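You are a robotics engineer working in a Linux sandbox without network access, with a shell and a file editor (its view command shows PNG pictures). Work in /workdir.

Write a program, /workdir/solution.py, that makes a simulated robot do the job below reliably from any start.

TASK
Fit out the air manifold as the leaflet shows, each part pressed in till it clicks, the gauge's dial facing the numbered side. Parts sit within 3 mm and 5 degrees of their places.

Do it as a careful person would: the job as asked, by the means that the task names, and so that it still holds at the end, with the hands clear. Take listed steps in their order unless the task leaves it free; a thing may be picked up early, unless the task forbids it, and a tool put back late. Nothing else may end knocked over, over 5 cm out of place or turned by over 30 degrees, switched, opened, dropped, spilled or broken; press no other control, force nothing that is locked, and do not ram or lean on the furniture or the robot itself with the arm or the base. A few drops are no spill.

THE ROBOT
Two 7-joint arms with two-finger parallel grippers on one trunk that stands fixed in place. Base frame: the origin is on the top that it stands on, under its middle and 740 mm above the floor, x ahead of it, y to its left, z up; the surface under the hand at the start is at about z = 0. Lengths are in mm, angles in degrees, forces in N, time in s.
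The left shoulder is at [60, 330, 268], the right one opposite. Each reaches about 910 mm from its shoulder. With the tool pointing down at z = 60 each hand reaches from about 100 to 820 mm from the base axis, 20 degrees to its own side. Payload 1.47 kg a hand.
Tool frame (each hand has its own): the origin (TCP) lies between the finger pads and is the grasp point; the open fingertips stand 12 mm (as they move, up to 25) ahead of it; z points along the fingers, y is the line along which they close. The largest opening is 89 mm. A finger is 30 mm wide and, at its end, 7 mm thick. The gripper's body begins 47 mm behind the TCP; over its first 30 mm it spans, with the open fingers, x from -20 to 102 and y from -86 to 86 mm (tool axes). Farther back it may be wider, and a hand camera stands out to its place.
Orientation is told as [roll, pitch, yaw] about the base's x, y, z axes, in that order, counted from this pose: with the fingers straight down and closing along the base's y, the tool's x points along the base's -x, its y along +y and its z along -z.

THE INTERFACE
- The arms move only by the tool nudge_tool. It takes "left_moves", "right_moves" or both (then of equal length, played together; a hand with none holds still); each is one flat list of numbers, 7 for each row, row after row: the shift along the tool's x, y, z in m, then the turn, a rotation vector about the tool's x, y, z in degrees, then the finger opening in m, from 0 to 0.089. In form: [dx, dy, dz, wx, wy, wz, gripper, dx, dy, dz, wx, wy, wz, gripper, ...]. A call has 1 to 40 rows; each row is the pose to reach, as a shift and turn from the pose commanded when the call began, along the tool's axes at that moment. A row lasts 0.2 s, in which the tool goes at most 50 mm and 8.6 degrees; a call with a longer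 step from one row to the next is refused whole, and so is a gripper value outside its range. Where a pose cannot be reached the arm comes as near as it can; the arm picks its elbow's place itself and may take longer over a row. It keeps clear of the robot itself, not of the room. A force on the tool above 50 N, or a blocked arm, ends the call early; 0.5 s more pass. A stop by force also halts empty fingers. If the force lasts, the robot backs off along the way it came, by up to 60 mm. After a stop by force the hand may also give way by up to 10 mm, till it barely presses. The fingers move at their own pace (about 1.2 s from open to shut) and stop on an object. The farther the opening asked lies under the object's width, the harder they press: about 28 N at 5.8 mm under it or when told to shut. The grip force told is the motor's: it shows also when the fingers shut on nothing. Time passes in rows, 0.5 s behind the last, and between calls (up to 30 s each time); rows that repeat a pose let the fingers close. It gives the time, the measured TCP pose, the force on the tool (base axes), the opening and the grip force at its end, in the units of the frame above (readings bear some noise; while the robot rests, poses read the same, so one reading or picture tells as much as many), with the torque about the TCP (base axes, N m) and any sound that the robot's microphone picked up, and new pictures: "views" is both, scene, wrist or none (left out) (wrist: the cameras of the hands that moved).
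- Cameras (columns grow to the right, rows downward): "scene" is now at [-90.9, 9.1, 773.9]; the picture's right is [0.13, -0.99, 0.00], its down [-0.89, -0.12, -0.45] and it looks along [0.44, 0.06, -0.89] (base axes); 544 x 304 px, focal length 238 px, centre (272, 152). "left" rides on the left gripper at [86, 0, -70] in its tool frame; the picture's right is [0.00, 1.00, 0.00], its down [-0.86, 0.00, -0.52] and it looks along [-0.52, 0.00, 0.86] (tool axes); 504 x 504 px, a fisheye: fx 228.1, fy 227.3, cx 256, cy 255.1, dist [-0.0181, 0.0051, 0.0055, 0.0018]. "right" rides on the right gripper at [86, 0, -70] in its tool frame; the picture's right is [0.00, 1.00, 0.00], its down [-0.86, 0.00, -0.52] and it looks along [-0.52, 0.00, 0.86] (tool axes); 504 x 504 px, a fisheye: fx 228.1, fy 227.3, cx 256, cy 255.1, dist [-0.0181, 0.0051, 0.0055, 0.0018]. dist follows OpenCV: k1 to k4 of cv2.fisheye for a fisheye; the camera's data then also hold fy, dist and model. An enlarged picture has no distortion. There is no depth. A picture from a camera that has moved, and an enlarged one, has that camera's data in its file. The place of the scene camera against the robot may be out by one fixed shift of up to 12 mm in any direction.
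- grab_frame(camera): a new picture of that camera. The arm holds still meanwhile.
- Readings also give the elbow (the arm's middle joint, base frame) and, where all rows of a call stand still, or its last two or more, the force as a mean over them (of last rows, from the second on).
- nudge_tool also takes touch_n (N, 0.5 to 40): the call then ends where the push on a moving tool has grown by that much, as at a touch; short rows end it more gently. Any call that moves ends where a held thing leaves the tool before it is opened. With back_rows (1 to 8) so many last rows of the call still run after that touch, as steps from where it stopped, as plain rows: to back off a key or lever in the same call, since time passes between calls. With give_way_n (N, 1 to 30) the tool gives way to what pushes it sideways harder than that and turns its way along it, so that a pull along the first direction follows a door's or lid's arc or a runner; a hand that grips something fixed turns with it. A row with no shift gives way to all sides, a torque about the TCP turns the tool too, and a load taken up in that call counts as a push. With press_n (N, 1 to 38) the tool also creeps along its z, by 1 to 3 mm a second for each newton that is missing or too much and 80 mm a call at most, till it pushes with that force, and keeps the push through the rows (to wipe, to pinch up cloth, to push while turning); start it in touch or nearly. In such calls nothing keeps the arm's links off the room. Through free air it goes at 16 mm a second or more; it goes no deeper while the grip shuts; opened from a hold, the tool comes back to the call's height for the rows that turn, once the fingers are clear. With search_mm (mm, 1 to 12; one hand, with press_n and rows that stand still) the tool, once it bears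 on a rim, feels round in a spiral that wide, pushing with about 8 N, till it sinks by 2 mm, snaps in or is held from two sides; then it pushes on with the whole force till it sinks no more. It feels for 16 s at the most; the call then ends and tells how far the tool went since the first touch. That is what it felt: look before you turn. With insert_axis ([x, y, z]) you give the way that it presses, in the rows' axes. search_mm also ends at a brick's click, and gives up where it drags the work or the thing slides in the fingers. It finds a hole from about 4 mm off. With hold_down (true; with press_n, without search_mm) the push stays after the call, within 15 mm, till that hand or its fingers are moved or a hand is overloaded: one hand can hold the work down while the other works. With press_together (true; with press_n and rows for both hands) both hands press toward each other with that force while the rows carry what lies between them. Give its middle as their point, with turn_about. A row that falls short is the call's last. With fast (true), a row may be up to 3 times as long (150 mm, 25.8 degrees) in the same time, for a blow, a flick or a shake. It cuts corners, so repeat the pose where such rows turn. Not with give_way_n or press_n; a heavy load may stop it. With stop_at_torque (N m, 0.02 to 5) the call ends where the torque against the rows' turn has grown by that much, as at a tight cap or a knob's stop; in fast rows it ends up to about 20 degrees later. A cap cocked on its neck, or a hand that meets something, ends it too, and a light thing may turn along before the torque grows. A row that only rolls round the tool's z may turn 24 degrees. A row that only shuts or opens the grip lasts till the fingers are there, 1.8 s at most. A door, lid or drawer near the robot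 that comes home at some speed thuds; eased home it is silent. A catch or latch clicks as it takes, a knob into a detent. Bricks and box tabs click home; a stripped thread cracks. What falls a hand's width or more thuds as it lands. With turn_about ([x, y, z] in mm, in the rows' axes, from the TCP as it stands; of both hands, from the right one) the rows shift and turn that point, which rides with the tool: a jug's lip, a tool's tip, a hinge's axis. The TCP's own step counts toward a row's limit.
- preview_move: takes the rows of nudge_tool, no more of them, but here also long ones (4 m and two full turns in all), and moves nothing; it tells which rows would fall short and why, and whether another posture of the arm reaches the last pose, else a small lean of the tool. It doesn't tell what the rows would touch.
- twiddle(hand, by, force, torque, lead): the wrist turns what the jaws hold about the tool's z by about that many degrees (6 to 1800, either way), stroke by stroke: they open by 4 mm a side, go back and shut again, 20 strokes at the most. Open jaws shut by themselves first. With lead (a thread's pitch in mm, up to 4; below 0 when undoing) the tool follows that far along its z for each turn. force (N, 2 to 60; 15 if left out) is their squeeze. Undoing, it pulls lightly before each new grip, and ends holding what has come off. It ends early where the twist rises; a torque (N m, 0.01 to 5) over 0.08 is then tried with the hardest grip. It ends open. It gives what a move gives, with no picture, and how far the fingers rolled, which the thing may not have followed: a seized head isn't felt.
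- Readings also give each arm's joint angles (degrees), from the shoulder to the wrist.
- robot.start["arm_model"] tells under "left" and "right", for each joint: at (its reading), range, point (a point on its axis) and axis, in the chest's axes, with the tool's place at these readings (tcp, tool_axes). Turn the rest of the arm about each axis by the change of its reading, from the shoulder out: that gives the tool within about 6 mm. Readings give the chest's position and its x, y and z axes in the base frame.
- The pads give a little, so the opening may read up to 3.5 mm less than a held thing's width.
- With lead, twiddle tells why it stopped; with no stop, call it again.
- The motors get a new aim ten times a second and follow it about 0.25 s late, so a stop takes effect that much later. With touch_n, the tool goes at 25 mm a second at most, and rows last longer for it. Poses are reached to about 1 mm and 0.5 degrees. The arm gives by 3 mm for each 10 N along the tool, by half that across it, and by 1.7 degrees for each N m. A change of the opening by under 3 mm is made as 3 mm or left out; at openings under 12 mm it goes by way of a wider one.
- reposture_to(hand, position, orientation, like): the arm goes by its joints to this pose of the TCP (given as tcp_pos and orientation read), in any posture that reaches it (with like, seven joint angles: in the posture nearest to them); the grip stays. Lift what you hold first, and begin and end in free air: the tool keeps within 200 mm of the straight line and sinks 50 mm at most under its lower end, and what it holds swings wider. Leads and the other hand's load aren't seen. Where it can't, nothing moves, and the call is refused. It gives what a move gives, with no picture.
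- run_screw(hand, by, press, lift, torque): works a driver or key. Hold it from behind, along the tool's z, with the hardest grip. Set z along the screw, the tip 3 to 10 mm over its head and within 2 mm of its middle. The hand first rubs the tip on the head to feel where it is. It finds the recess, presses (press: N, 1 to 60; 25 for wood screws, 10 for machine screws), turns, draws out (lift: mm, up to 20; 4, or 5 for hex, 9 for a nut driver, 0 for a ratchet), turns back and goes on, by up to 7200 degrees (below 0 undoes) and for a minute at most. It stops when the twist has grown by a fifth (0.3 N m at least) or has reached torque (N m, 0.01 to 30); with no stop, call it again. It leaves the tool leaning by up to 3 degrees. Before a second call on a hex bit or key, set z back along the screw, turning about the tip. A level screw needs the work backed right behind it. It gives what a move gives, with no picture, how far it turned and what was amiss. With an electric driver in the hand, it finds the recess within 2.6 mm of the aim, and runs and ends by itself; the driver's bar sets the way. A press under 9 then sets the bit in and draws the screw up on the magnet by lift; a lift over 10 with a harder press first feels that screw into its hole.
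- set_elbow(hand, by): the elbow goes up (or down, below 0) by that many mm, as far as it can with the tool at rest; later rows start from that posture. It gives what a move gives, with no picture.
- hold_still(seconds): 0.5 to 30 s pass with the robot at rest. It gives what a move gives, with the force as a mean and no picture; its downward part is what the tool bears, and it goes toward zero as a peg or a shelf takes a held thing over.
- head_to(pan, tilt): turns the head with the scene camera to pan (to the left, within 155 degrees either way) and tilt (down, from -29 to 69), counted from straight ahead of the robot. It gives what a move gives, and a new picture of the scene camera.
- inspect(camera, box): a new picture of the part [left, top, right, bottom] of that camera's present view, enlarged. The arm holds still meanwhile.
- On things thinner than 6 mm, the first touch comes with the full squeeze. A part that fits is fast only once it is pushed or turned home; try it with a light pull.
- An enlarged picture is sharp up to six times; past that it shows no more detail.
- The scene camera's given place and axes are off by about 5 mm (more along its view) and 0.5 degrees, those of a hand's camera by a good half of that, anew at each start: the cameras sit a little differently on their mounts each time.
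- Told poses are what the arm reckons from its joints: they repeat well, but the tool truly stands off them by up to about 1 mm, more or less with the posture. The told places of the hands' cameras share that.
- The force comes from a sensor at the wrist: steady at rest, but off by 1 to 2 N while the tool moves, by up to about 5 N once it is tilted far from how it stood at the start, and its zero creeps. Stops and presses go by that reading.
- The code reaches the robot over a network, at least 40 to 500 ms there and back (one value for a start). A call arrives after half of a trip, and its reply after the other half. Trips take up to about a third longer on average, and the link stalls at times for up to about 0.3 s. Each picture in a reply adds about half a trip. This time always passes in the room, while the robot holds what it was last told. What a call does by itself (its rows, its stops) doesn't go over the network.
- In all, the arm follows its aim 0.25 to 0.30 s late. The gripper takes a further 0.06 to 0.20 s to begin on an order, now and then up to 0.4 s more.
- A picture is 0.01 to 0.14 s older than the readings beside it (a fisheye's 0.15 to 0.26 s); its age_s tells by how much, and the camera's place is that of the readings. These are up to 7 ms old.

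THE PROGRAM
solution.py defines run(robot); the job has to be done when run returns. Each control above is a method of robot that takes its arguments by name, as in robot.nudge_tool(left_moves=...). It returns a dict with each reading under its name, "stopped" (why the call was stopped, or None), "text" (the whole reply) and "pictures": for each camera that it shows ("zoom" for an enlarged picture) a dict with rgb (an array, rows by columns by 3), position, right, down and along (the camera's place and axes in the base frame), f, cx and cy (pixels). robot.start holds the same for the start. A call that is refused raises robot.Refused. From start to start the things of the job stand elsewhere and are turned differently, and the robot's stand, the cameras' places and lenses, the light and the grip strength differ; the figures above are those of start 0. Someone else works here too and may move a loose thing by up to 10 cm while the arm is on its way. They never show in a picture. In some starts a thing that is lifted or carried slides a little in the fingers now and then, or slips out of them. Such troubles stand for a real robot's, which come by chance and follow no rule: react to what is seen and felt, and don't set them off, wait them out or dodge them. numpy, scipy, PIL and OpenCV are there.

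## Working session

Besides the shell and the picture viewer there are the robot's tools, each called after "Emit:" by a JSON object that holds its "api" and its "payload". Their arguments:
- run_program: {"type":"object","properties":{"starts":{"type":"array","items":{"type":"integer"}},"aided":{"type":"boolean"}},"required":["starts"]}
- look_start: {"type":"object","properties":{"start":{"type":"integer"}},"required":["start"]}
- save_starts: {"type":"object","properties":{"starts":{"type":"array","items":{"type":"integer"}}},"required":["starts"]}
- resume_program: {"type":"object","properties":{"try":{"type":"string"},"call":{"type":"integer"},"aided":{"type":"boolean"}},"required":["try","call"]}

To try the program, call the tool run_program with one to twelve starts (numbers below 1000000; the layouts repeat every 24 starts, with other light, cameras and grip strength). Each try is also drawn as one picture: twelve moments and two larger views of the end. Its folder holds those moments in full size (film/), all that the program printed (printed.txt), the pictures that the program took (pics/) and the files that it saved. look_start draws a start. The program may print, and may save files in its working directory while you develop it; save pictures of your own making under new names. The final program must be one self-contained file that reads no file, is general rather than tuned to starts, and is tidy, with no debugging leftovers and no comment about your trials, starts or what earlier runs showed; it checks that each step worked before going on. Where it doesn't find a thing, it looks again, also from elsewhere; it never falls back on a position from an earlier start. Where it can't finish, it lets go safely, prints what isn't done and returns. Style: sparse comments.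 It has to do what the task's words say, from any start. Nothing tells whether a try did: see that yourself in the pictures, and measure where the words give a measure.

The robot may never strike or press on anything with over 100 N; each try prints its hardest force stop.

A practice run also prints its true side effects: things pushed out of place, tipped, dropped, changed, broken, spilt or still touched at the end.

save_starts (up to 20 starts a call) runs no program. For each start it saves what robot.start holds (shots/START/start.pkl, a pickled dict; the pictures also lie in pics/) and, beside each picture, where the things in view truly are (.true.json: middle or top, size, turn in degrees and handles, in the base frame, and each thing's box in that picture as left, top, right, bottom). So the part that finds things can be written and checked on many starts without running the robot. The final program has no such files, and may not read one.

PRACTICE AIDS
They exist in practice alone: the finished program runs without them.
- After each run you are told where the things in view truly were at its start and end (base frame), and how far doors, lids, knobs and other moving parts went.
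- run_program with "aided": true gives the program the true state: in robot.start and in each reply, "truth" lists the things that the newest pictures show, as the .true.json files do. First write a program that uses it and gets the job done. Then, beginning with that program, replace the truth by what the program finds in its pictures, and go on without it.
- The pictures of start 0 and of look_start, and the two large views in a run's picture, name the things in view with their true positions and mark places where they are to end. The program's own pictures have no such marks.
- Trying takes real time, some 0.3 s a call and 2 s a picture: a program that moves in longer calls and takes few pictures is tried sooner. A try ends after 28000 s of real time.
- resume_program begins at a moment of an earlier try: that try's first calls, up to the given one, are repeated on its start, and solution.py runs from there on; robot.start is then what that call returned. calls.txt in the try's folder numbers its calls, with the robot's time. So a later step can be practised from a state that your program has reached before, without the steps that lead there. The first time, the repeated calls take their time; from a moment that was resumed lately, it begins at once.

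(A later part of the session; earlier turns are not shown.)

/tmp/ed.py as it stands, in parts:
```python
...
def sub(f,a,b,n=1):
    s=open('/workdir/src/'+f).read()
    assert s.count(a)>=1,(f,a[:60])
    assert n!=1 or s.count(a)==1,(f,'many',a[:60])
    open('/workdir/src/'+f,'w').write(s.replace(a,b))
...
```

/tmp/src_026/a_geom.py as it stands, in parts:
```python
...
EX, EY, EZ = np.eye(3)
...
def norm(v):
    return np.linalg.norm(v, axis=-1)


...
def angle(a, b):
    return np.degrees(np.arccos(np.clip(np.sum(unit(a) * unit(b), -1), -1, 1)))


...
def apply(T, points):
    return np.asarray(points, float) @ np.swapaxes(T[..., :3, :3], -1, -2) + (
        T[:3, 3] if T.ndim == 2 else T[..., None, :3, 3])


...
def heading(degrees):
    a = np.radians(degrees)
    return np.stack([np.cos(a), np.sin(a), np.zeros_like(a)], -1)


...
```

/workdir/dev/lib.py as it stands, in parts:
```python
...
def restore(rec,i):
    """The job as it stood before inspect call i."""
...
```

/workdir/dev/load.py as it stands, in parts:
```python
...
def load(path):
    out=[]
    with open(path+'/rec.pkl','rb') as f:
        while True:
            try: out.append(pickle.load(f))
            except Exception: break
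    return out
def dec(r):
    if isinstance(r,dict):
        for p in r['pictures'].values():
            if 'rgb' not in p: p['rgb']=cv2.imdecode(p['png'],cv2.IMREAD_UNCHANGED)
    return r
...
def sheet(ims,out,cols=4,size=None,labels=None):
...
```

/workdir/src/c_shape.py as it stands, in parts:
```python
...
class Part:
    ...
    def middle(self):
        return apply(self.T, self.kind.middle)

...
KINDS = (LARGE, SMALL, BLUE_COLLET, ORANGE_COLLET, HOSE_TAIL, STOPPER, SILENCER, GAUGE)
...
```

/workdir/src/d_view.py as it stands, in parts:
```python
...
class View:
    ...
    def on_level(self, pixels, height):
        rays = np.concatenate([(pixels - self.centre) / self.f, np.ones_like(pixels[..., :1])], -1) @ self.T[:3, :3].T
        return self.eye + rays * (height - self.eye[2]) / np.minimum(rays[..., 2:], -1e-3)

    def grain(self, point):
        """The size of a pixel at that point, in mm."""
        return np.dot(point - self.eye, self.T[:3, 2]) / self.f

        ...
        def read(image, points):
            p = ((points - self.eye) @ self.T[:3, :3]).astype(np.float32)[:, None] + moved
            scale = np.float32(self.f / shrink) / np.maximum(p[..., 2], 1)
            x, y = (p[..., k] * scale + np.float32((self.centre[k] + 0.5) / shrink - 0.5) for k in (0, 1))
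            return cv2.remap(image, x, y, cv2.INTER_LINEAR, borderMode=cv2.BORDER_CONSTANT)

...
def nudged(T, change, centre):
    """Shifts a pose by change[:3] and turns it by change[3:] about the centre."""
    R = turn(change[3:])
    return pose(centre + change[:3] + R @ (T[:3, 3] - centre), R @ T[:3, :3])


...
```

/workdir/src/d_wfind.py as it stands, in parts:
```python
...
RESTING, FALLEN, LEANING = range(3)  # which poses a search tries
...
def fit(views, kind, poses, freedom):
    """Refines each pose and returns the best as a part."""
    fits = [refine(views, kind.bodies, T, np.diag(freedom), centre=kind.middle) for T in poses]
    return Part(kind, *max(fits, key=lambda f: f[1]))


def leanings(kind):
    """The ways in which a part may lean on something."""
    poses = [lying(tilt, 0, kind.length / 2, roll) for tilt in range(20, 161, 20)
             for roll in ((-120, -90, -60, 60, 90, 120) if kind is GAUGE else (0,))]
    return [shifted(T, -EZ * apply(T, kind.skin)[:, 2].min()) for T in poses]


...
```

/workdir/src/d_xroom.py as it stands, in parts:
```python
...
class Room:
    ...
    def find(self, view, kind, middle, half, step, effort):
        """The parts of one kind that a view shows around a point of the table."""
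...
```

```bash
cd /workdir && sed -n 310,600p src/f_job.py; cat dev/main1.py dev/mk.sh dev/lib.py dev/rec.py
```

```text
            for roll in range(0, 360, 30):
                T = pose(R=turn(axis * roll) @ R)
                T = shifted(T, point - apply(T, giver.load.middle()))
                if T[2, 2] < 0.1 and T[0, 2] > -0.45 and T[1, 2] * giver.side < 0.2:
                    ways.append([T])
                    costs.append((point[2] - 150) / 40 + 2 * T[2, 2])
        ways, costs = np.array(ways), np.array(costs)
        clear = giver.tool_gap(ways[:, 0]) > 18
        ways, costs = ways[clear], costs[clear]
        best = {}
        for plan in giver.postures(ways, costs, seeds=3):
            best.setdefault(plan.way, plan)
        for way in list(best)[:40]:
            offers, risks = self.offers(taker, giver, ways[way, 0])
            plans = taker.postures(offers, risks, best[way].q, seeds=3)
            if plans:
                chosen.append((best[way].cost + plans[0].cost, way))
        if not chosen:
            raise Trouble("the hands cannot meet")
        first = [way for _, way in sorted(chosen)[:3]]
        giver.go(ways[first], np.arange(len(first)) * 3)
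        self.look_in_hand(giver)
        taker.grip(kind.width + 14)
        offers, risks = self.offers(taker, giver, giver.T)
        ready, target = offers[taker.go(offers, risks)]
        log("meet", giver.T[:3, 3], giver.T[:3, 2], target[:3, 2], sorted(chosen)[0])  #DEV

        planned = giver.T @ giver.load.T
        view = taker.look(apply(planned, kind.middle), kind.length / 2 + 14)
        across = axes(apply(planned, kind.middle) - view.eye, view.T[:3, 0]).T
        tries = [planned] + [T for _, T in search(view, kind.bodies, [planned], grid(3, 3, 0.6) @ across, 0.8, 2)]
        freedom = np.hstack([across * np.array([[1.5], [1.5], [0.2]]), np.zeros((3, 3))])
        T, score = max((refine([view], kind.bodies, T, freedom, 0.8) for T in tries), key=lambda f: f[1])
        log("taker", (T - planned)[:3, 3] @ taker.T[:3, :3], round(score, 2), true(kind, apply(T, kind.middle)))  #DEV
        T = T if score > 0.4 else planned
        target = T @ inverse(planned) @ target
        taker.slide(target @ pose((0, 0, kind.hold - kind.length - 6)))
        short = taker.feel(target, 4)
        log("   in", short, taker.T[:3, 3] - target[:3, 3], taker.force)  #DEV
        if short > 4:
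            raise Trouble("the hands touched before the part was between the fingers")
        taker.take(kind, T, kind.width)
        taker.load.use, taker.refuge = "head", None
        giver.let_go(6)
        giver.withdraw(giver.aim @ pose((0, 0, -60)))

    def offers(self, taker, giver, T):
        """The taker's ways to the part's head while the giver's tool is at this pose."""
        kind, held = giver.load.kind, T @ giver.load.T
        across = held[:3, 0] if kind is GAUGE else T[:3, 1]
        opening = kind.width + 14
        ways, risks = [], []
        for roll in (0, 180) if kind is GAUGE else (0, 90, 180, 270):
            R = axes(-held[:3, 2], across) @ turn(EZ * roll)
            target = pose(apply(held, EZ * kind.hold) - tip_depth(kind.width) * R[:, 2], R)
            way = np.array([target @ pose((0, 0, kind.hold - kind.length - 30)), target])
            spheres = carried(way, taker.tool_spheres(opening))
            gap = min(sphere_gap(spheres, carried(T[None], PALM)).min(), box_gap(spheres, self.room.boxes()).min(),
                      sphere_gap(spheres[:, :len(PALM)], carried(T[None], finger_spheres(giver.width + 13))).min())
            if gap > 8:
                ways.append(way)
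                risks.append(max(0, 30 - gap) / 3 + 3 * (roll % 180 > 0))
        return ways, risks

    def bare_spots(self, hand):
        """Yields, spot by spot, ways to set the held part down as it was taken up, and their costs."""
        room, kind = self.room, hand.load.kind
        held = hand.load.taken @ hand.load.T[:3, :3]
        rest = max(kind.rests[:-1] + kind.upsets + [pose()],
                   key=lambda T: T[2, 2] * held[2, 2] + (T[2, 1] * held[2, 1] if kind is GAUGE else 0)
                   + np.sqrt(abs((1 - T[2, 2] ** 2) * (1 - held[2, 2] ** 2))))
        up = held @ (rest[2, :3] if kind is GAUGE or abs(rest[2, 2]) > 0.99 else
                     unit(held[2] * (1, 1, 0)) * norm(rest[2, :2]) + rest[2, 2] * EZ)
        level = swing(up, EZ) @ held
        level = pose(apply(rest, kind.middle)[2] * EZ - level @ kind.middle, level)
        spots = grid(190, 420, 12) + (270, room.middle / 2, 0)
        turns = np.array([pose(R=turn(EZ * yaw)) @ level for yaw in range(0, 360, 30)])
        outline = apply(turns, np.linspace(0, kind.length, 5)[:, None] * EZ)
        space = room.elbow_room(spots[:, None, None] + outline).min(2) - kind.solids[-1][0]
        costs = np.maximum(0, 28 - space) + (norm(spots - (280, 0, 0)) / 40)[:, None] + np.where(space < 10, np.inf, 0)
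        for _ in range(14):
            index = costs.min(1).argmin()
            options = np.flatnonzero(costs[index] < min(costs[index].min() + 6, np.inf))
            tools = shifted(pose(), spots[index]) @ turns[options] @ inverse(hand.load.T)
            good = box_gap(carried(tools, hand.tool_spheres()), room.things()) > 8 if len(tools) else []
            ways, own = [[lifted(hand, T), T] for T in tools[good]], costs[index, options[good]]
            costs[norm(spots - spots[index]) < 40] = np.inf
            if hand.prospect(ways, own - own.min(initial=99)) < 14:
                yield ways, own

    def put_down(self, hand, number=None):
        """Sets the held part on a bare spot, if it can where it is easy to take up in the way that its port needs."""
        self.use(hand)
        self.look_in_hand(hand)
        load, chosen = hand.load, None
        for ways, costs in self.bare_spots(hand):
            there, hand.load = Part(load.kind, ways[0][1] @ load.T), None
            handy = not number or min(self.grasp_cost(h, there, number, False) for h in self.hands) < 14
            hand.load = load
            if handy or not chosen:
                chosen = ways, costs
            if handy:
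                break
        if not chosen:
            raise Trouble(f"there is no bare spot for the {load.kind.name}")
        low = chosen[0][hand.go(*chosen)][1]
        hand.slide(shifted(low, 22 * EZ))
        short = hand.feel(shifted(low, -4 * EZ), 3)
        log("put", load.kind.name, low[:3, 3], round(short - 4, 1))  #DEV
        if short > 12:
            self.room.mark_clutter(apply(hand.T, load.middle()), 30)
            raise Trouble(f"the spot for the {load.kind.name} is not bare")
        self.room.loose.append(Part(load.kind, hand.T @ load.T))
        hand.let_go()
        hand.withdraw(lifted(hand, hand.aim))

    # Fitting

    def look_at_port(self, hand, number):
        """Finds the block again from where the hand is; False if it is not where it was."""
        room = self.room
        view = hand.mask(hand.look(room.port(number, BLOCK_TOP + 8)[:3, 3], 52))
        if hand.load:
            view.usable[view.outline(apply(hand.T @ hand.load.T, hand.load.kind.skin))] = 0
        bodies, centre = room.block_bodies(), np.array([PORTS[number - 1], 0, BLOCK_TOP])
        tries = [room.block] + [T for _, T in search(view, bodies, [room.block], grid(6, 6, 1.2), 1.2, 2)]
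        T, score = max((refine([view], bodies, T, np.diag([2, 2, 1, 0.2, 0.2, 0.5]), 1.5, centre) for T in tries),
                       key=lambda f: f[1])
        log("port", number, apply(T, centre) - apply(room.block, centre), round(yaw_of(T[:3, 0]) - yaw_of(room.block[:3, 0]), 2), round(score, 2))  #DEV
        if score > 0.3:
            room.block = shifted(flat(T), (apply(T, centre) - apply(flat(T), centre)) * (1, 1, 0))
        return score > 0.3

    def insertion(self, hand, number, height, yaw):
        """The tool's pose that stands the held part in a port, the fingers turned by `yaw` from across the block."""
        port = self.room.port(number, height)
        if hand.load.kind is GAUGE:
            return port @ inverse(hand.load.T)
        R = swing(hand.load.T[:3, 2], -EZ)
        return port @ pose(R=turn(EZ * yaw) @ DOWN @ R) @ pose(-hand.load.T[:3, 3])

    def feel_rim(self, hand, number, yaw, view):
        """Touches the port's rim with the part's foot: one picture alone leaves its distance in doubt."""
        part, kind = hand.load, hand.load.kind
        rim = self.insertion(hand, number, kind.mouth, yaw) @ pose((0, 5, 0))
        hand.slide(shifted(rim, 14 * EZ))
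        short = hand.feel(shifted(rim, -9 * EZ), 3, 3.0)
        log("   rim", round(short - 9, 1))  #DEV
        if short < 1:
            raise Trouble(f"the {kind.name} is not held as it seemed")
        touched, up = hand.T, hand.T[2, :3]
        hand.move(shifted(touched, 6 * EZ))

        def resting(T, way=up):
            return shifted(T, way / (way @ up) * (kind.mouth - apply(touched @ T, kind.skin)[:, 2].min()))

        part.T = resting(part.T, view.eye - part.middle())
        part.T = held_pose(view, part, hand.width, grid(14, 1.8, 0.6) @ axes(up, EX).T, resting, 0.1, up)

    def insert(self, hand, number):
        """Sets the held part into its port, deep enough to stand by itself."""
        kind = hand.load.kind
        self.use(hand)
        yaws = [0] if kind is GAUGE else [flip + turned for turned in (0, 15, -15, 30, -30) for flip in (0, 180)]
        lows = [self.insertion(hand, number, kind.seat + 3, yaw) for yaw in yaws]
        ways = [[lifted(hand, T), T] for T in lows]
        yaw = yaws[hand.go(ways, [abs((yaw + 90) % 180 - 90) / 8 for yaw in yaws])]
        for _ in range(3):
            if not self.look_at_port(hand, number) and not self.block_checked:
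                raise Moved("the block is not where it was")
            self.block_checked = False
            view = self.look_in_hand(hand)
            if angle(hand.load.T[:3, 2], -EZ) > 22 or abs(hand.load.middle()[0]) > 14:
                raise Trouble(f"the {kind.name} has slid too far in the fingers")
            self.feel_rim(hand, number, yaw, view)
            mouth = self.insertion(hand, number, kind.mouth, yaw)
            fingertips = apply(mouth, finger_spheres(hand.width)[:, :3])[:, 2].min()
            depth = min(kind.mouth - kind.seat - 2.5, fingertips - kind.mouth - 1)
            if depth < 3:
                raise Trouble(f"the {kind.name} sits too deep in the fingers")
            hand.slide(shifted(mouth, 6 * EZ))
            hand.feel(shifted(mouth, 2 * EZ), 4, 2)
            short = hand.feel(shifted(mouth, -depth * EZ), 8, 2)
            log("   insert", round(depth - short, 1), "of", round(depth, 1), (hand.T - mouth)[:3, 3] @ mouth[:3, :3])  #DEV
            if short > min(1.5, depth / 4):
                hand.seek(9, 3.5)
                log("   sought", (hand.T - mouth)[:3, 3] @ mouth[:3, :3])  #DEV
            if mouth[2, 3] - hand.T[2, 3] > 0.72 * depth:
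                self.placed = True
                if kind is GAUGE:
                    hand.clicked = False
                    hand.press(32)
                hand.let_go(3)
                return hand.slide(shifted(hand.T, EZ * (kind.length - kind.hold + 12)))
            hand.slide(shifted(hand.T, (mouth[2, 3] - hand.T[2, 3] + 8) * EZ))
            hand.withdraw()
        raise Trouble(f"the {kind.name} does not go into port {number}")

    def press_home(self, hand, kind, number):
        """Presses a part that stands in its port with the shut fingertips, till it clicks."""
        top = self.room.port(number, kind.seat + kind.length)[:3, 3]
        home = pose(top + EZ * tip_depth(0), axes(-EZ, hand.T[:3, 0]))
        hand.grip(0)
        for force, slack in ((35, 0), (38, 0.7), (38, 0.7)):
            hand.slide(shifted(home, EZ * np.clip(hand.T[2, 3] - home[2, 3] - 3, 8, 30)))
            proud = hand.feel(shifted(home, -4 * EZ), 4) - 4
            log("   top", hand.T[:3, 3] - home[:3, 3], hand.force, hand.clicked)  #DEV
            if proud < -3:
                self.placed = False
                raise Lost(f"the {kind.name} is not in port {number}", top)
            if not (kind is GAUGE and hand.clicked and proud < 1.2):
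                proud = hand.press(force if proud < 5 else 12) - home[2, 3]
            log("HOME", kind.name, number, hand.clicked, round(proud, 1), hand.T[:2, 3] - home[:2, 3])  #DEV
            seated = proud < slack + (1.5 if hand.clicked else 0.5)
            if seated:
                self.placed = False
                self.room.fitted.append((kind, number))
            hand.move(shifted(hand.T, 10 * EZ))
            if seated:
                return hand.withdraw(lifted(hand, hand.aim))
        self.take_out(hand, kind, number, proud)

    def take_out(self, hand, kind, number, proud):
        """Lifts a part that will not go home out of its port again."""
        T = self.room.port(number, kind.seat + proud)
        across = T[:3, 0] * np.sign(T[:3, 0] @ hand.T[:3, 0])
        target = pose(apply(T, EZ * (kind.hold + tip_depth(kind.width))), axes(-EZ, across))
        hand.grip(kind.width + 12)
        hand.slide(shifted(target, EZ * (kind.length - kind.hold + 8)))
        hand.feel(target, 4)
        hand.take(kind, T, kind.width)
        hand.load.use, self.placed = "head", False
        hand.withdraw(lifted(hand, hand.aim))

    def candidate(self, kind):
        for doubt in (0, 0, 0.1, 0.1, 0.2):
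            parts = [part for part in self.room.loose if part.kind is kind]
            scores = [part.score - 0.08 * self.room.misses(part) for part in parts]
            if parts and max(scores) > max(0.2, kind.sure - doubt):
                return parts[int(np.argmax(scores))]
            self.survey(kind)
        raise Trouble(f"no {kind.name} is to be found")

    def advance(self, kind, number):
        """Takes the part one stage nearer to its port."""
        hand = next((hand for hand in self.hands if hand.load), None)
        if self.placed:
            self.press_home(self.busy, kind, number)
        elif hand is None:
            self.pick(self.candidate(kind), number)
        elif hand.load.use == "move":
            self.put_down(hand, number)
        elif hand.load.use == "stem":
            self.hand_over(hand)
        else:
            hand.clicked = False
            self.insert(hand, number)

    def back_off(self):
        for hand in self.hands:
            if not hand.load and hand.refuge is not None and norm(hand.refuge[:3, 3] - hand.T[:3, 3]) > 3:
                hand.let_go(3)
            hand.withdraw()

    def fit(self, kind, number):
        trouble = None
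        for _ in range(20):
            try:
                if trouble:
                    self.recover(trouble, kind)
                    trouble = None
                if (kind, number) in self.room.fitted:
                    return
                self.advance(kind, number)
            except Trouble as raised:
                trouble = raised
                log("TROUBLE", trouble)  #DEV
        raise trouble or Trouble(f"no hold on the {kind.name} would do")

    def recover(self, trouble, kind):
        self.back_off()
        if isinstance(trouble, Moved):
            self.find_block(self.measure_block)
            self.block_checked = True
        elif isinstance(trouble, Lost):
            self.survey(kind, trouble.place)
        else:
            for hand in self.hands:
                if hand.load:
                    hand.load.use = "move"


def run(robot):
    rec=Rec(robot); job=rec.job=Job(rec); t=time.time()
    try:
        job.prepare(); log('prepared',round(time.time()-t),rec.last['time'],rec.n)
        for kind,n in [STEPS[i] for i in ORDER]:
            log('==',kind.name,n,round(time.time()-t),rec.last['time'],rec.n); LIMIT[0]=time.time()+700; job.fit(kind,n)
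        for h in job.hands: h.park()
    except Exception: log(traceback.format_exc())
    log('end',round(time.time()-t),rec.last['time'],rec.n)
#!/bin/bash
cd /workdir; (cat src/*.py dev/rec.py dev/main1.py; echo "ORDER=${1:-list(range(15))}") > solution.py; python3 -c "import ast;ast.parse(open('solution.py').read())"
import sys; sys.path.insert(0,'/workdir/dev')
from load import *
src(globals())
def overlay(v,bodies,T,crop=None,zoom=1,im=None):
    f=features(bodies,T,v.eye); im=v.rgb if im is None else im
    c=v.project(f.edges.mean(0)); o=np.zeros(2)
    if crop:
        o=np.round(c-crop); im=cv2.getRectSubPix(v.rgb,(2*crop,2*crop),tuple(o+crop-0.5))
    im=cv2.resize(im,None,fx=zoom,fy=zoom,interpolation=cv2.INTER_CUBIC)
    for u,s in zip(v.project(f.edges),v.sees(f.edges)):
        cv2.circle(im,tuple(np.round(((u-o+0.5)*zoom-0.5)*8).astype(int)),8,(0,255,0) if s else (255,0,255),-1,cv2.LINE_AA,3)
    return im
def log(*a): print(*a)
KN={k.name:k for k in KINDS}
class Fake:
    class Refused(Exception): pass
    def __init__(s,rec,i=0): s.rec=rec; s.i=i; s.start=dec(rec[0][2])
    def __getattr__(s,n):
        def f(**k):
            s.i+=1
            if s.i>=len(s.rec) or s.rec[s.i][0]!=n: raise StopIteration(f'{s.i} wanted {n}')
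            r=s.rec[s.i][2]
            if isinstance(r,str): raise s.Refused(r)
            return dec(r)
        return f
_jobs={}
def restore(rec,i):
    """The job as it stood before inspect call i."""
    if id(rec) not in _jobs: _jobs[id(rec)]=Job(Fake(rec))
    job=_jobs[id(rec)]; job.robot.i=i-1; s=rec[i][3]; r=job.room
    P=lambda p: p and Part(KN[p[0]],p[1],p[2])
    r.block,r.middle=s['block'],s['middle']; r.fitted=[(KN[k],n) for k,n in s['fitted']]; r.loose=[P(p) for p in s['loose']]
    r.cards=[Box(*c) for c in s['cards']]; r.clutter=cv2.imdecode(s['clutter'],-1)>0
    for h in job.hands:
        h.__dict__.update(s['hands'][h.name]); h.load=P(h.load)
    hand=job.hands[HANDS.index(rec[i][1]['camera'])]
    return job,hand,View(dec(rec[i][2])['pictures']['zoom'],hand.T@hand.correction@inverse(hand.T),hand.tint)


import pickle, time, traceback
np.set_printoptions(precision=1, suppress=True, linewidth=200)
LOG = open("log.txt", "w")
def log(*a): print(*a, file=LOG, flush=True)
def snap(job):
    r = job.room; P = lambda p: p and (p.kind.name, p.T, p.score, p.use)
    return dict(block=r.block, middle=r.middle, fitted=[(k.name, n) for k, n in r.fitted], loose=[P(p) for p in r.loose],
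                cards=[(b.T, b.half) for b in r.cards], clutter=cv2.imencode(".png", r.clutter.astype("u1"))[1],
                first=None if getattr(r, "first_clutter", None) is None else cv2.imencode(".png", r.first_clutter.astype("u1"))[1],
                busy=job.busy and job.busy.name, rounds=job.rounds,
                hands={h.name: dict(correction=h.correction, tint=h.tint, T=h.T, q=h.q, width=h.width, aim=h.aim, opening=h.opening, load=P(h.load), refuge=h.refuge) for h in job.hands})
def unsnap(job, s):
    r = job.room; KN = {k.name: k for k in KINDS}
    def P(p):
        if p:
            part = Part(KN[p[0]], p[1], p[2]); part.use = p[3] if len(p) > 3 else "head"; return part
    r.block, r.middle = s["block"], s["middle"]; r.fitted = [(KN[k], n) for k, n in s["fitted"]]; r.loose = [P(p) for p in s["loose"]]
    r.cards = [Box(*c) for c in s["cards"]]; r.clutter = cv2.imdecode(s["clutter"], -1) > 0
    r.first_clutter = r.clutter.copy() if s.get("first") is None else cv2.imdecode(s["first"], -1) > 0
    job.rounds = s.get("rounds", 1)
    for h in job.hands:
        h.__dict__.update(s["hands"][h.name]); h.load = P(h.load)
        if h.name == s.get("busy") or h.load and not s.get("busy"): job.busy = h
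TRUTH = []; LIMIT = [1e18]
def true(kind, near):
    """True centre minus the estimate, and true tilt (aided runs only)."""
    words = kind.name.split()
    own = [t for t in TRUTH if all(w in t["name"] for w in words)]
    if not own: return ""
    t = min(own, key=lambda t: norm(t["centre"] - near))
    return f"TRUE{np.array(t['centre']) - near} {t['tilt']}"
class Rec:
    def __init__(s, robot, start=None):
        s.r = robot; s.start = start or robot.start; s.Refused = robot.Refused; s.calls = []; s.job = None; s.f = open("rec.pkl", "wb"); s.n = 0
        pickle.dump(("start", {}, s.strip(s.start), ""), s.f); s.last = dict(s.start)
    def strip(s, r):
        r = dict(r); r["pictures"] = {c: {**{k: v for k, v in p.items() if k != "rgb"}, "png": cv2.imencode(".png", p["rgb"], [cv2.IMWRITE_PNG_COMPRESSION, 1])[1]} for c, p in r.get("pictures", {}).items()}
        return r
    def __getattr__(s, n):
        def f(**k):
            s.n += 1
            if time.time() > LIMIT[0]: raise TimeoutError('dev limit')
            tag = snap(s.job) if s.job and n == "inspect" else ""
            try: r = getattr(s.r, n)(**k)
            except s.r.Refused as e:
                log("REFUSED", s.n, n, str(e)[:200]); pickle.dump((n, k, str(e), tag), s.f); s.f.flush(); raise
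            pickle.dump((n, k, s.strip(r), tag), s.f); s.f.flush(); s.last.update(r)
            if n == "inspect": TRUTH[:] = r.get("truth") or []
            if n == "reposture_to":
                d = np.array(r[k["hand"] + "_joint angles"]) - k["like"]
                if np.abs(d).max() > 10 and not r.get("stopped"): log("posture off", s.n, d, np.array(k["like"]))
            if r.get("stopped") and "as was asked" not in r["stopped"]: log("STOP", s.n, n, r["stopped"][:150])
            if "out of reach" in r["text"] or "fall short" in r["text"]: log("SHORT", s.n, n, [l[:100] for l in r["text"].split("\n") if "reach" in l or "short" in l])
            for l in r["text"].split("\n"):
                if l.startswith("heard") and "snap" not in l: log("SOUND", s.n, l[:100])
            return r
        return f
```

```bash
cd /workdir && ls runs | tail -12; ls runs/030_start3 | head -20; grep -n "" runs/030_start3/log.txt | sed -n '/blue collet 4/,+30p' | cut -c1-230; cat dev/load.py; cat dev/ed.py
```

```text
027_start1
027_start2
027_start3
027_start4
028_start1
028_start2
029_start2
029_start5
030_start3
030_start4
030_start5
030_start6
calls.txt
film
film.png
log.txt
pics
printed.txt
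rec.pkl
solution.py
174:== blue collet 4 873 708.1 419
175:examine blue collet [('blue ', array([237.6, 156.7,   8.9]), 0.81, 0.64, 2)] TRUE[-1.6 -0.7  1.1] 15
176:grasp left head 9.0 33.5 8.5
177:second [237.4 156.3   8.9] [-0.4 -0.3 -0. ] 0.43 3.7 TRUE[-1.4 -0.3  1.1] 15
178:   third 0.29 TRUE[-1.2 -0.1  1.2] 15
179:TROUBLE the blue collet has moved
180:examine blue collet [('blue ', array([237.7, 156.7,   8.9]), 0.81, 0.66, 2)] TRUE[-1.7 -0.7  1.1] 15
181:grasp left head 9.5 33.5 8.4
182:second [237.2 156.4   8.8] [-0.6 -0.1 -0.1] 0.48 4.9 TRUE[-1.2 -0.4  1.2] 15
183:   third 0.31 TRUE[-1.  -0.3  1.3] 15
184:TROUBLE the blue collet has moved
185:examine blue collet [('blue ', array([238.2, 155.5,   9.1]), 0.8, 0.65, 3)] TRUE[-2.2  0.5  0.9] 15
186:grasp left head 9.0 33.5 7.5
187:second [238.2 155.9   9.5] [-0.2  0.2  0.3] 0.42 1.9 TRUE[-2.2  0.1  0.5] 15
188:   third 0.28 TRUE[-2.  -0.3  0.5] 15
189:TROUBLE the blue collet has moved
190:examine blue collet [('blue ', array([237.8, 156. ,   9.4]), 0.79, 0.66, 3)] TRUE[-1.8  0.   0.6] 15
191:grasp left head 6.8 33.5 5.2
192:second [237.8 156.1   9.6] [-0.2 -0.   0.2] 0.48 2.5 TRUE[-1.8 -0.1  0.4] 15
193:   third 0.32 TRUE[-1.7 -0.2  0.4] 15
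194:TROUBLE the blue collet has moved
195:examine blue collet [('blue ', array([237.8, 156.3,   9.1]), 0.81, 0.65, 2)] TRUE[-1.8 -0.3  0.9] 15
196:grasp left head 9.9 33.5 8.7
197:second [237.7 156.4   9.5] [-0.2  0.1  0.4] 0.46 2.1 TRUE[-1.7 -0.4  0.5] 15
198:   third 0.29 TRUE[-1.6 -0.5  0.5] 15
199:TROUBLE the blue collet has moved
200:examine blue collet [('blue ', array([237.9, 156.3,   9. ]), 0.81, 0.66, 2)] TRUE[-1.9 -0.3  1. ] 15
201:grasp left head 6.8 33.5 5.2
202:second [237.7 156.4   8.9] [-0.3  0.2 -0.1] 0.43 3.0 TRUE[-1.7 -0.4  1.1] 15
203:   third 0.31 TRUE[-1.3 -0.5  1.3] 15
204:TROUBLE the blue collet has moved
import pickle, cv2, numpy as np, glob, sys
import os
if os.path.exists('/tmp/a.png'): os.remove('/tmp/a.png')
np.set_printoptions(precision=2,suppress=True,linewidth=200)
def load(path):
    out=[]
    with open(path+'/rec.pkl','rb') as f:
        while True:
            try: out.append(pickle.load(f))
            except Exception: break
    return out
def dec(r):
    if isinstance(r,dict):
        for p in r['pictures'].values():
            if 'rgb' not in p: p['rgb']=cv2.imdecode(p['png'],cv2.IMREAD_UNCHANGED)
    return r
def src(g,extra=()):
    for f in sorted(glob.glob('/workdir/src/*.py'))+list(extra):
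        exec(compile(open(f).read(),f,'exec'),g)
def sheet(ims,out,cols=4,size=None,labels=None):
    if size: ims=[cv2.resize(i,(int(i.shape[1]*size),int(i.shape[0]*size)),interpolation=cv2.INTER_AREA if size<1 else cv2.INTER_LINEAR) for i in ims]
    h=max(i.shape[0] for i in ims); w=max(i.shape[1] for i in ims); rows=(len(ims)+cols-1)//cols
    M=np.zeros((rows*h,cols*w,3),np.uint8)
    for k,i in enumerate(ims):
        if i.ndim==2: i=np.dstack([i]*3)
        i=np.ascontiguousarray(i.astype(np.uint8))
        if labels: i=i.copy(); cv2.putText(i,str(labels[k]),(3,12),0,0.42,(255,255,0),1)
        M[k//cols*h:k//cols*h+i.shape[0],k%cols*w:k%cols*w+i.shape[1]]=i
    cv2.imwrite(out,M[...,::-1])
import re
def sub(f,a,b,n=1):
    s=open('/workdir/src/'+f).read()
    assert s.count(a)>=1,(f,a[:60])
    assert n!=1 or s.count(a)==1,(f,'many',a[:60])
    open('/workdir/src/'+f,'w').write(s.replace(a,b))
def between(f,a,b,new):
    s=open('/workdir/src/'+f).read(); i=s.index(a); j=s.index(b,i+1) if b else len(s)
    open('/workdir/src/'+f,'w').write(s[:i]+new+s[j:])
```

```bash
cd /workdir && cat > /tmp/v.py <<'E'
exec(open('/workdir/dev/lib.py').read())
rec=load('runs/030_start3')
idx=[i for i,r in enumerate(rec) if r[0]=='inspect' and i>419][:6]
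print(idx)
ims=[dec(rec[i][2])['pictures']['zoom']['rgb'] for i in idx]
sheet(ims,'/tmp/b.png',3,0.8)
print([t for t in rec[idx[0]][2]['truth'] if 'collet' in t['name']])
E
python3 /tmp/v.py
```

```text
[421, 426, 428, 433, 435, 440]
[{'name': 'blue release collet', 'centre': [332.0, -18.0, 47.0], 'size': [24.0, 24.0, 17.0], 'yaw': 73.0, 'tilt': 0, 'foot_top_z': [38.0, 55.0]}, {'name': 'blue release collet', 'centre': [236.0, 156.0, 10.0], 'size': [24.0, 24.0, 17.0], 'yaw': 130.0, 'tilt': 15, 'foot_top_z': [-2.0, 23.0]}, {'name': 'orange release collet', 'centre': [329.0, 376.0, 9.0], 'size': [19.0, 19.0, 17.0], 'yaw': 162.0, 'tilt': 0, 'foot_top_z': [0.0, 17.0]}, {'name': 'blue release collet', 'centre': [336.0, 22.0, 47.0], 'size': [24.0, 24.0, 17.0], 'yaw': 49.0, 'tilt': 0, 'foot_top_z': [38.0, 55.0]}, {'name': 'orange release collet', 'centre': [340.0, 61.0, 47.0], 'size': [19.0, 19.0, 17.0], 'yaw': -141.0, 'tilt': 0, 'foot_top_z': [38.0, 55.0]}]
```

View /tmp/b.png

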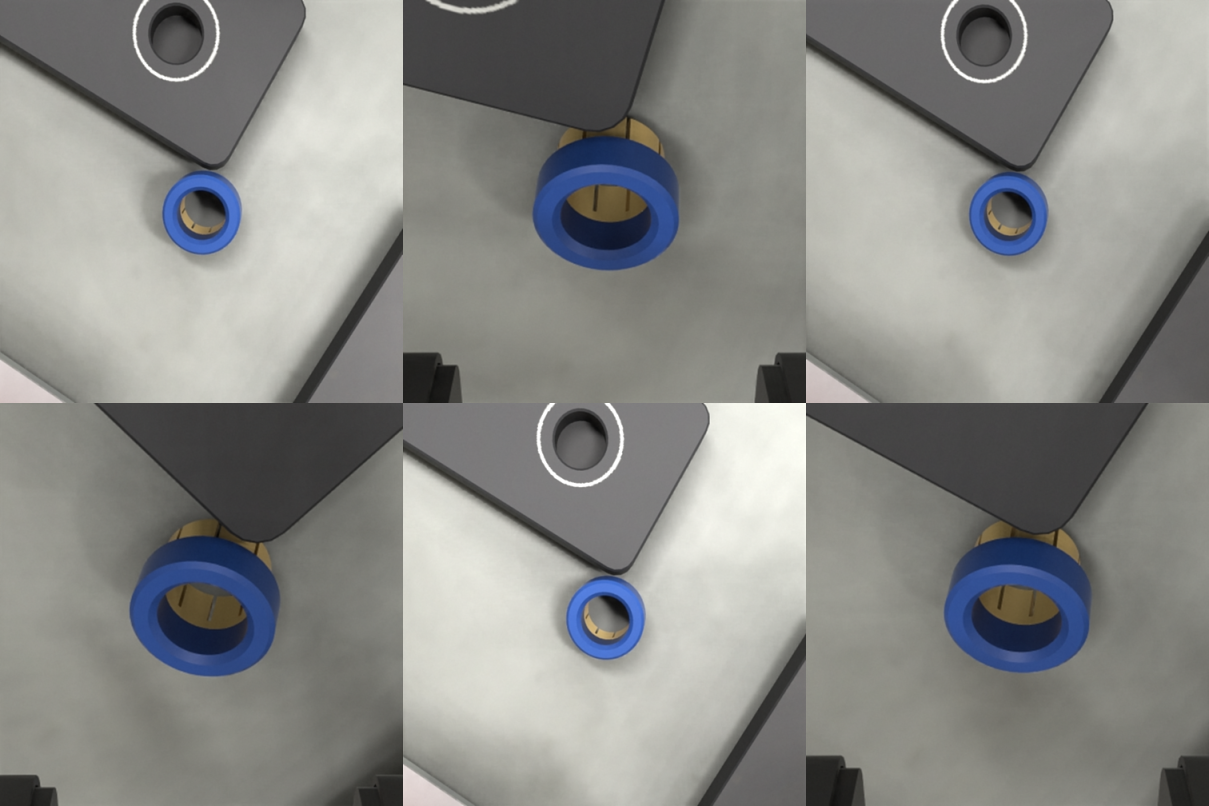

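```bash
cd /workdir && cat > /tmp/e.py <<'E'
exec(open('/workdir/dev/ed.py').read())
sub('d_wfind.py','''def leanings(kind):''','''def refit_leaning(views, part):
    """A doubtful fit is tried again, tipped in all directions."""
    if part.score > 0.75:
        return part
    head = apply(part.T, 1.8 * part.kind.middle)
    poses = [nudged(part.T, np.r_[0, 0, 0, 13 * heading(towards)], head) for towards in range(0, 360, 45)]
    tipped = fit(views, part.kind, poses, (2, 2, 1, 6, 6, 4))
    return tipped if tipped.score > 1.12 * part.score else part


def leanings(kind):''')
E
python3 /tmp/e.py; cat > /tmp/v.py <<'E'
exec(open('/workdir/dev/lib.py').read())
import time
for run in sys.argv[1:]:
    rec=load('runs/'+run)
    idx=[i for i,r in enumerate(rec) if r[0]=='inspect']
    prev=None; n=0
    for i in idx:
        job,hand,view=restore(rec,i)
        if hand.load or hand.partner.load or not job.room.loose: continue
        tr=[t for t in rec[i][2]['truth'] if any(all(w in t['name'] for w in k.name.split()) for k in KINDS[:4]) and t['centre'][2]<25]
        c=view.on_level(view.centre[None],10)[0]
        tr=[t for t in tr if norm(np.array(t['centre'])-c)<25]
        if not tr or view.grain(c)>0.4: continue
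        t=tr[0]; kind=[k for k in KINDS[:4] if all(w in t['name'] for w in k.name.split())][0]
        ps=job.room.find(view,kind,np.array(t['centre']),20,1.2,RESTING)
        if not ps: continue
        p=ps[0]; p.score=p.fine; t0=time.time(); q=refit_leaning([view],p)
        head = apply(p.T, 1.8 * p.kind.middle)
        tipped=fit([view], kind, [nudged(p.T, np.r_[0, 0, 0, 13 * heading(a)], head) for a in range(0, 360, 45)], (2, 2, 1, 6, 6, 4))
        print(run,i,kind.name,t['tilt'],round(norm(view.eye-c)),round(p.score,2),round(angle(p.T[:3,2],EZ)),'->',round(tipped.score,2),round(angle(tipped.T[:3,2],EZ)),q is not p,q.middle()-t['centre'],round(time.time()-t0,1))
        n+=1
        if n>22: break
E
python3 /tmp/v.py 030_start3 030_start4
```

```text
030_start3 95 large cartridge 0 189 0.79 0 -> 0.49 4 False [-0.24 -0.11 -0.55] 0.2
030_start3 164 large cartridge 0 191 0.79 0 -> 0.44 7 False [ 0.8  -0.84 -0.56] 0.2
030_start3 228 small cartridge 0 192 0.77 0 -> 0.48 5 False [ 0.12 -0.54 -0.53] 0.1
030_start3 262 large cartridge 0 191 0.78 0 -> 0.48 5 False [ 0.87 -0.13 -0.55] 0.2
030_start3 296 small cartridge 0 191 0.8 0 -> 0.56 4 False [ 0.2  -0.57 -0.54] 0.1
030_start3 328 blue collet 0 187 0.79 0 -> 0.79 0 False [ 0.35 -0.58  0.01] 0.1
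030_start3 363 blue collet 0 186 0.83 0 -> 0.83 0 False [-0.55  0.18  0.05] 0.1
030_start3 395 orange collet 0 184 0.8 0 -> 0.8 0 False [ 0.31  0.5  -0.49] 0.1
030_start3 426 blue collet 15 184 0.31 5 -> 0.74 15 True [-0.46 -0.02  0.3 ] 0.2
030_start3 433 blue collet 15 184 0.32 3 -> 0.75 15 True [-0.51 -0.28  0.5 ] 0.2
030_start3 440 blue collet 15 184 0.26 2 -> 0.74 15 True [-0.26 -0.11  0.42] 0.2
030_start3 447 blue collet 15 185 0.3 4 -> 0.74 15 True [-0.32  0.01  0.54] 0.2
030_start3 454 blue collet 15 185 0.29 2 -> 0.74 15 True [-0.33  0.02  0.68] 0.2
030_start3 461 blue collet 15 184 0.26 4 -> 0.28 15 False [ 0.28 -0.12 -0.56] 0.2
030_start3 468 blue collet 15 184 0.25 2 -> 0.46 11 True [-0.65 -0.25  0.86] 0.2
030_start3 475 blue collet 15 184 0.3 2 -> 0.73 15 True [-0.34 -0.14  0.4 ] 0.2
030_start3 482 blue collet 15 184 0.33 6 -> 0.75 15 True [-0.37 -0.24  0.36] 0.2
030_start3 489 blue collet 15 184 0.3 4 -> 0.74 15 True [-0.27  0.03  0.57] 0.2
030_start3 496 blue collet 15 184 0.27 3 -> 0.73 15 True [-0.21 -0.27  0.59] 0.2
030_start3 503 blue collet 15 184 0.27 4 -> 0.73 15 True [-0.33  0.1   0.14] 0.2
030_start3 510 blue collet 15 184 0.3 4 -> 0.74 15 True [-0.25 -0.14  0.39] 0.2
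030_start3 517 blue collet 15 184 0.31 5 -> 0.72 15 True [-0.31  0.01  0.45] 0.2
030_start3 524 blue collet 15 184 0.24 2 -> 0.45 11 True [-0.51 -0.11  0.44] 0.2
030_start4 88 large cartridge 0 196 0.79 0 -> 0.47 6 False [-0.68  0.58  0.07] 0.2
030_start4 118 large cartridge 0 197 0.79 0 -> 0.46 5 False [-0.19  1.5  -0.06] 0.2
030_start4 136 large cartridge 0 192 0.81 0 -> 0.45 6 False [ 1.44  0.44 -0.44] 0.2
030_start4 176 small cartridge 0 182 0.78 0 -> 0.55 5 False [ 1.69 -1.4  -0.55] 0.1
030_start4 206 large cartridge 0 182 0.78 0 -> 0.45 6 False [ 1.14 -2.25 -0.55] 0.2
030_start4 226 large cartridge 0 196 0.8 0 -> 0.46 6 False [-0.95 -0.01  0.46] 0.2
030_start4 261 small cartridge 0 179 0.82 0 -> 0.51 6 False [ 1.69 -1.68 -0.52] 0.1
030_start4 312 blue collet 0 179 0.83 0 -> 0.84 0 False [ 0.51 -2.53  0.  ] 0.1
030_start4 344 blue collet 0 178 0.79 0 -> 0.79 0 False [ 0.49 -1.21  0.03] 0.1
030_start4 375 orange collet 0 178 0.82 0 -> 0.82 0 False [ 0.79 -1.21 -0.53] 0.1
030_start4 410 blue collet 0 193 0.79 1 -> 0.79 1 False [-1.12  2.07  0.96] 0.1
030_start4 441 orange collet 0 191 0.83 1 -> 0.83 1 False [-1.4   1.35  0.07] 0.1
```

```bash
cd /workdir && cat > /tmp/v2.py <<'E'
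exec(open('/workdir/dev/lib.py').read())
import time
for run in sys.argv[1:]:
    rec=load('runs/'+run)
    idx=[i for i,r in enumerate(rec) if r[0]=='inspect']
    prev=None; n=0
    for i in idx:
        job,hand,view=restore(rec,i)
        if hand.load or hand.partner.load or not job.room.loose: continue
        c=view.on_level(np.array([[252.,252]]),10)[0]
        if not 205<norm(view.eye-c)<250: continue
        tr=[t for t in rec[i][2]['truth'] if any(all(w in t['name'] for w in k.name.split()) for k in KINDS[:4]) and t['centre'][2]<25]
        tr=[t for t in tr if norm(np.array(t['centre'])-c)<25]
        if not tr: continue
        t=tr[0]; kind=[k for k in KINDS[:4] if all(w in t['name'] for w in k.name.split())][0]
        ps=job.room.find(view,kind,np.array(t['centre']),20,1.2,RESTING)
        if not ps: continue
        p=ps[0]; p.score=p.fine; t0=time.time(); q=refit_leaning([view],p)
        head = apply(p.T, 1.8 * p.kind.middle)
        tipped=fit([view], kind, [nudged(p.T, np.r_[0, 0, 0, 13 * heading(a)], head) for a in range(0, 360, 45)], (2, 2, 1, 6, 6, 4))
        print(run,i,kind.name,t['tilt'],round(norm(view.eye-c)),round(p.score,2),round(angle(p.T[:3,2],EZ)),'->',round(tipped.score,2),round(angle(tipped.T[:3,2],EZ)),q is not p,q.middle()-t['centre'],round(time.time()-t0,1))
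        n+=1
        if n>14: break
E
python3 /tmp/v2.py 030_start3 030_start4 030_start6
```

```text
030_start3 90 large cartridge 0 226 0.7 0 -> 0.6 7 False [ 0.21 -0.3  -0.48] 0.3
030_start3 129 large cartridge 0 229 0.26 1 -> 0.28 12 False [ 0.06 -4.91 -0.38] 0.3
030_start3 145 large cartridge 0 229 0.28 1 -> 0.31 11 False [ 0.85 -4.69 -0.23] 0.3
030_start3 159 large cartridge 0 226 0.72 0 -> 0.51 6 False [ 0.8  -0.88 -0.56] 0.4
030_start3 193 small cartridge 0 230 0.75 1 -> 0.61 13 False [ 0.38 -1.01 -0.45] 0.2
030_start3 207 small cartridge 0 213 0.77 0 -> 0.55 4 False [ 0.56 -1.16 -0.68] 0.2
030_start3 223 small cartridge 0 228 0.73 0 -> 0.59 8 False [-0.91 -1.08 -0.48] 0.3
030_start3 255 large cartridge 0 229 0.74 0 -> 0.53 6 False [ 0.84 -0.13 -0.49] 0.4
030_start3 289 small cartridge 0 229 0.77 0 -> 0.61 4 False [ 1.05  0.08 -0.48] 0.1
030_start3 322 blue collet 0 226 0.8 1 -> 0.81 3 False [ 0.83 -1.02  1.18] 0.1
030_start3 358 blue collet 0 224 0.87 2 -> 0.89 4 False [0.12 0.98 1.29] 0.1
030_start3 390 orange collet 0 223 0.84 1 -> 0.86 3 False [ 0.16  0.06 -0.23] 0.1
030_start3 421 blue collet 15 223 0.63 3 -> 0.87 15 True [-0.09  0.44  0.84] 0.2
030_start3 428 blue collet 15 224 0.65 3 -> 0.86 15 True [-0.04  0.36  1.02] 0.2
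030_start3 435 blue collet 15 223 0.67 2 -> 0.87 15 True [ 0.55 -0.3   1.38] 0.2
030_start4 83 large cartridge 0 232 0.7 1 -> 0.59 8 False [ 0.63 -0.1  -0.31] 0.3
030_start4 113 large cartridge 0 233 0.78 0 -> 0.65 5 False [0.71 1.2  0.36] 0.1
030_start4 129 large cartridge 0 233 0.73 1 -> 0.62 8 False [-0.1   1.23 -0.37] 0.3
030_start4 169 small cartridge 0 220 0.73 1 -> 0.62 4 False [ 1.31 -0.78 -0.39] 0.3
030_start4 201 large cartridge 0 221 0.72 1 -> 0.58 6 False [ 0.52 -1.12 -0.39] 0.3
030_start4 219 large cartridge 0 233 0.76 1 -> 0.56 8 False [ 0.73  0.07 -0.36] 0.1
030_start4 256 small cartridge 0 221 0.76 0 -> 0.66 5 False [ 2.   -1.02 -0.44] 0.1
030_start4 287 blue collet 0 218 0.86 0 -> 0.88 3 False [ 0.99 -1.65  0.59] 0.1
030_start4 307 blue collet 0 219 0.85 2 -> 0.87 3 False [ 0.85 -1.72  0.99] 0.1
030_start4 339 blue collet 0 218 0.86 0 -> 0.82 2 False [ 0.88 -0.94  0.73] 0.1
030_start4 370 orange collet 0 218 0.89 1 -> 0.89 1 False [ 0.53 -1.77 -0.38] 0.1
030_start4 405 blue collet 0 229 0.88 2 -> 0.89 2 False [-0.67  0.71  1.99] 0.1
030_start4 436 orange collet 0 230 0.86 0 -> 0.86 0 False [-1.44 -0.33  0.07] 0.1
030_start6 75 large cartridge 0 230 0.77 0 -> 0.62 6 False [-0.07  0.83 -0.44] 0.1
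030_start6 91 large cartridge 0 229 0.75 0 -> 0.62 4 False [-0.77 -0.75 -0.42] 0.3
030_start6 121 large cartridge 0 230 0.7 0 -> 0.6 8 False [-0.05 -0.34 -0.45] 0.3
030_start6 151 small cartridge 0 229 0.76 0 -> 0.62 6 False [-0.12 -0.21 -0.42] 0.1
030_start6 183 large cartridge 0 229 0.74 0 -> 0.68 3 False [-0.63 -0.84 -0.5 ] 0.3
030_start6 214 small cartridge 0 229 0.75 0 -> 0.6 9 False [-0.66  0.06 -0.42] 0.3
030_start6 244 blue collet 0 226 0.83 0 -> 0.84 3 False [-0.36  0.38  1.5 ] 0.1
030_start6 275 blue collet 0 226 0.88 3 -> 0.88 3 False [-1.69  1.6   2.03] 0.1
030_start6 285 blue collet 0 228 0.86 2 -> 0.88 3 False [-1.14  1.06  2.14] 0.1
030_start6 320 orange collet 0 226 0.83 0 -> 0.8 0 False [-0.67  1.28 -0.48] 0.1
030_start6 352 blue collet 0 226 0.84 3 -> 0.86 3 False [0.43 0.82 1.64] 0.1
030_start6 371 blue collet 0 226 0.84 0 -> 0.88 3 False [-0.19  0.9   1.16] 0.1
030_start6 412 orange collet 0 227 0.87 1 -> 0.88 1 False [ 0.03  0.67 -0.41] 0.1
030_start6 432 orange collet 0 228 0.87 2 -> 0.87 1 False [-0.15  0.09 -0.32] 0.1
```

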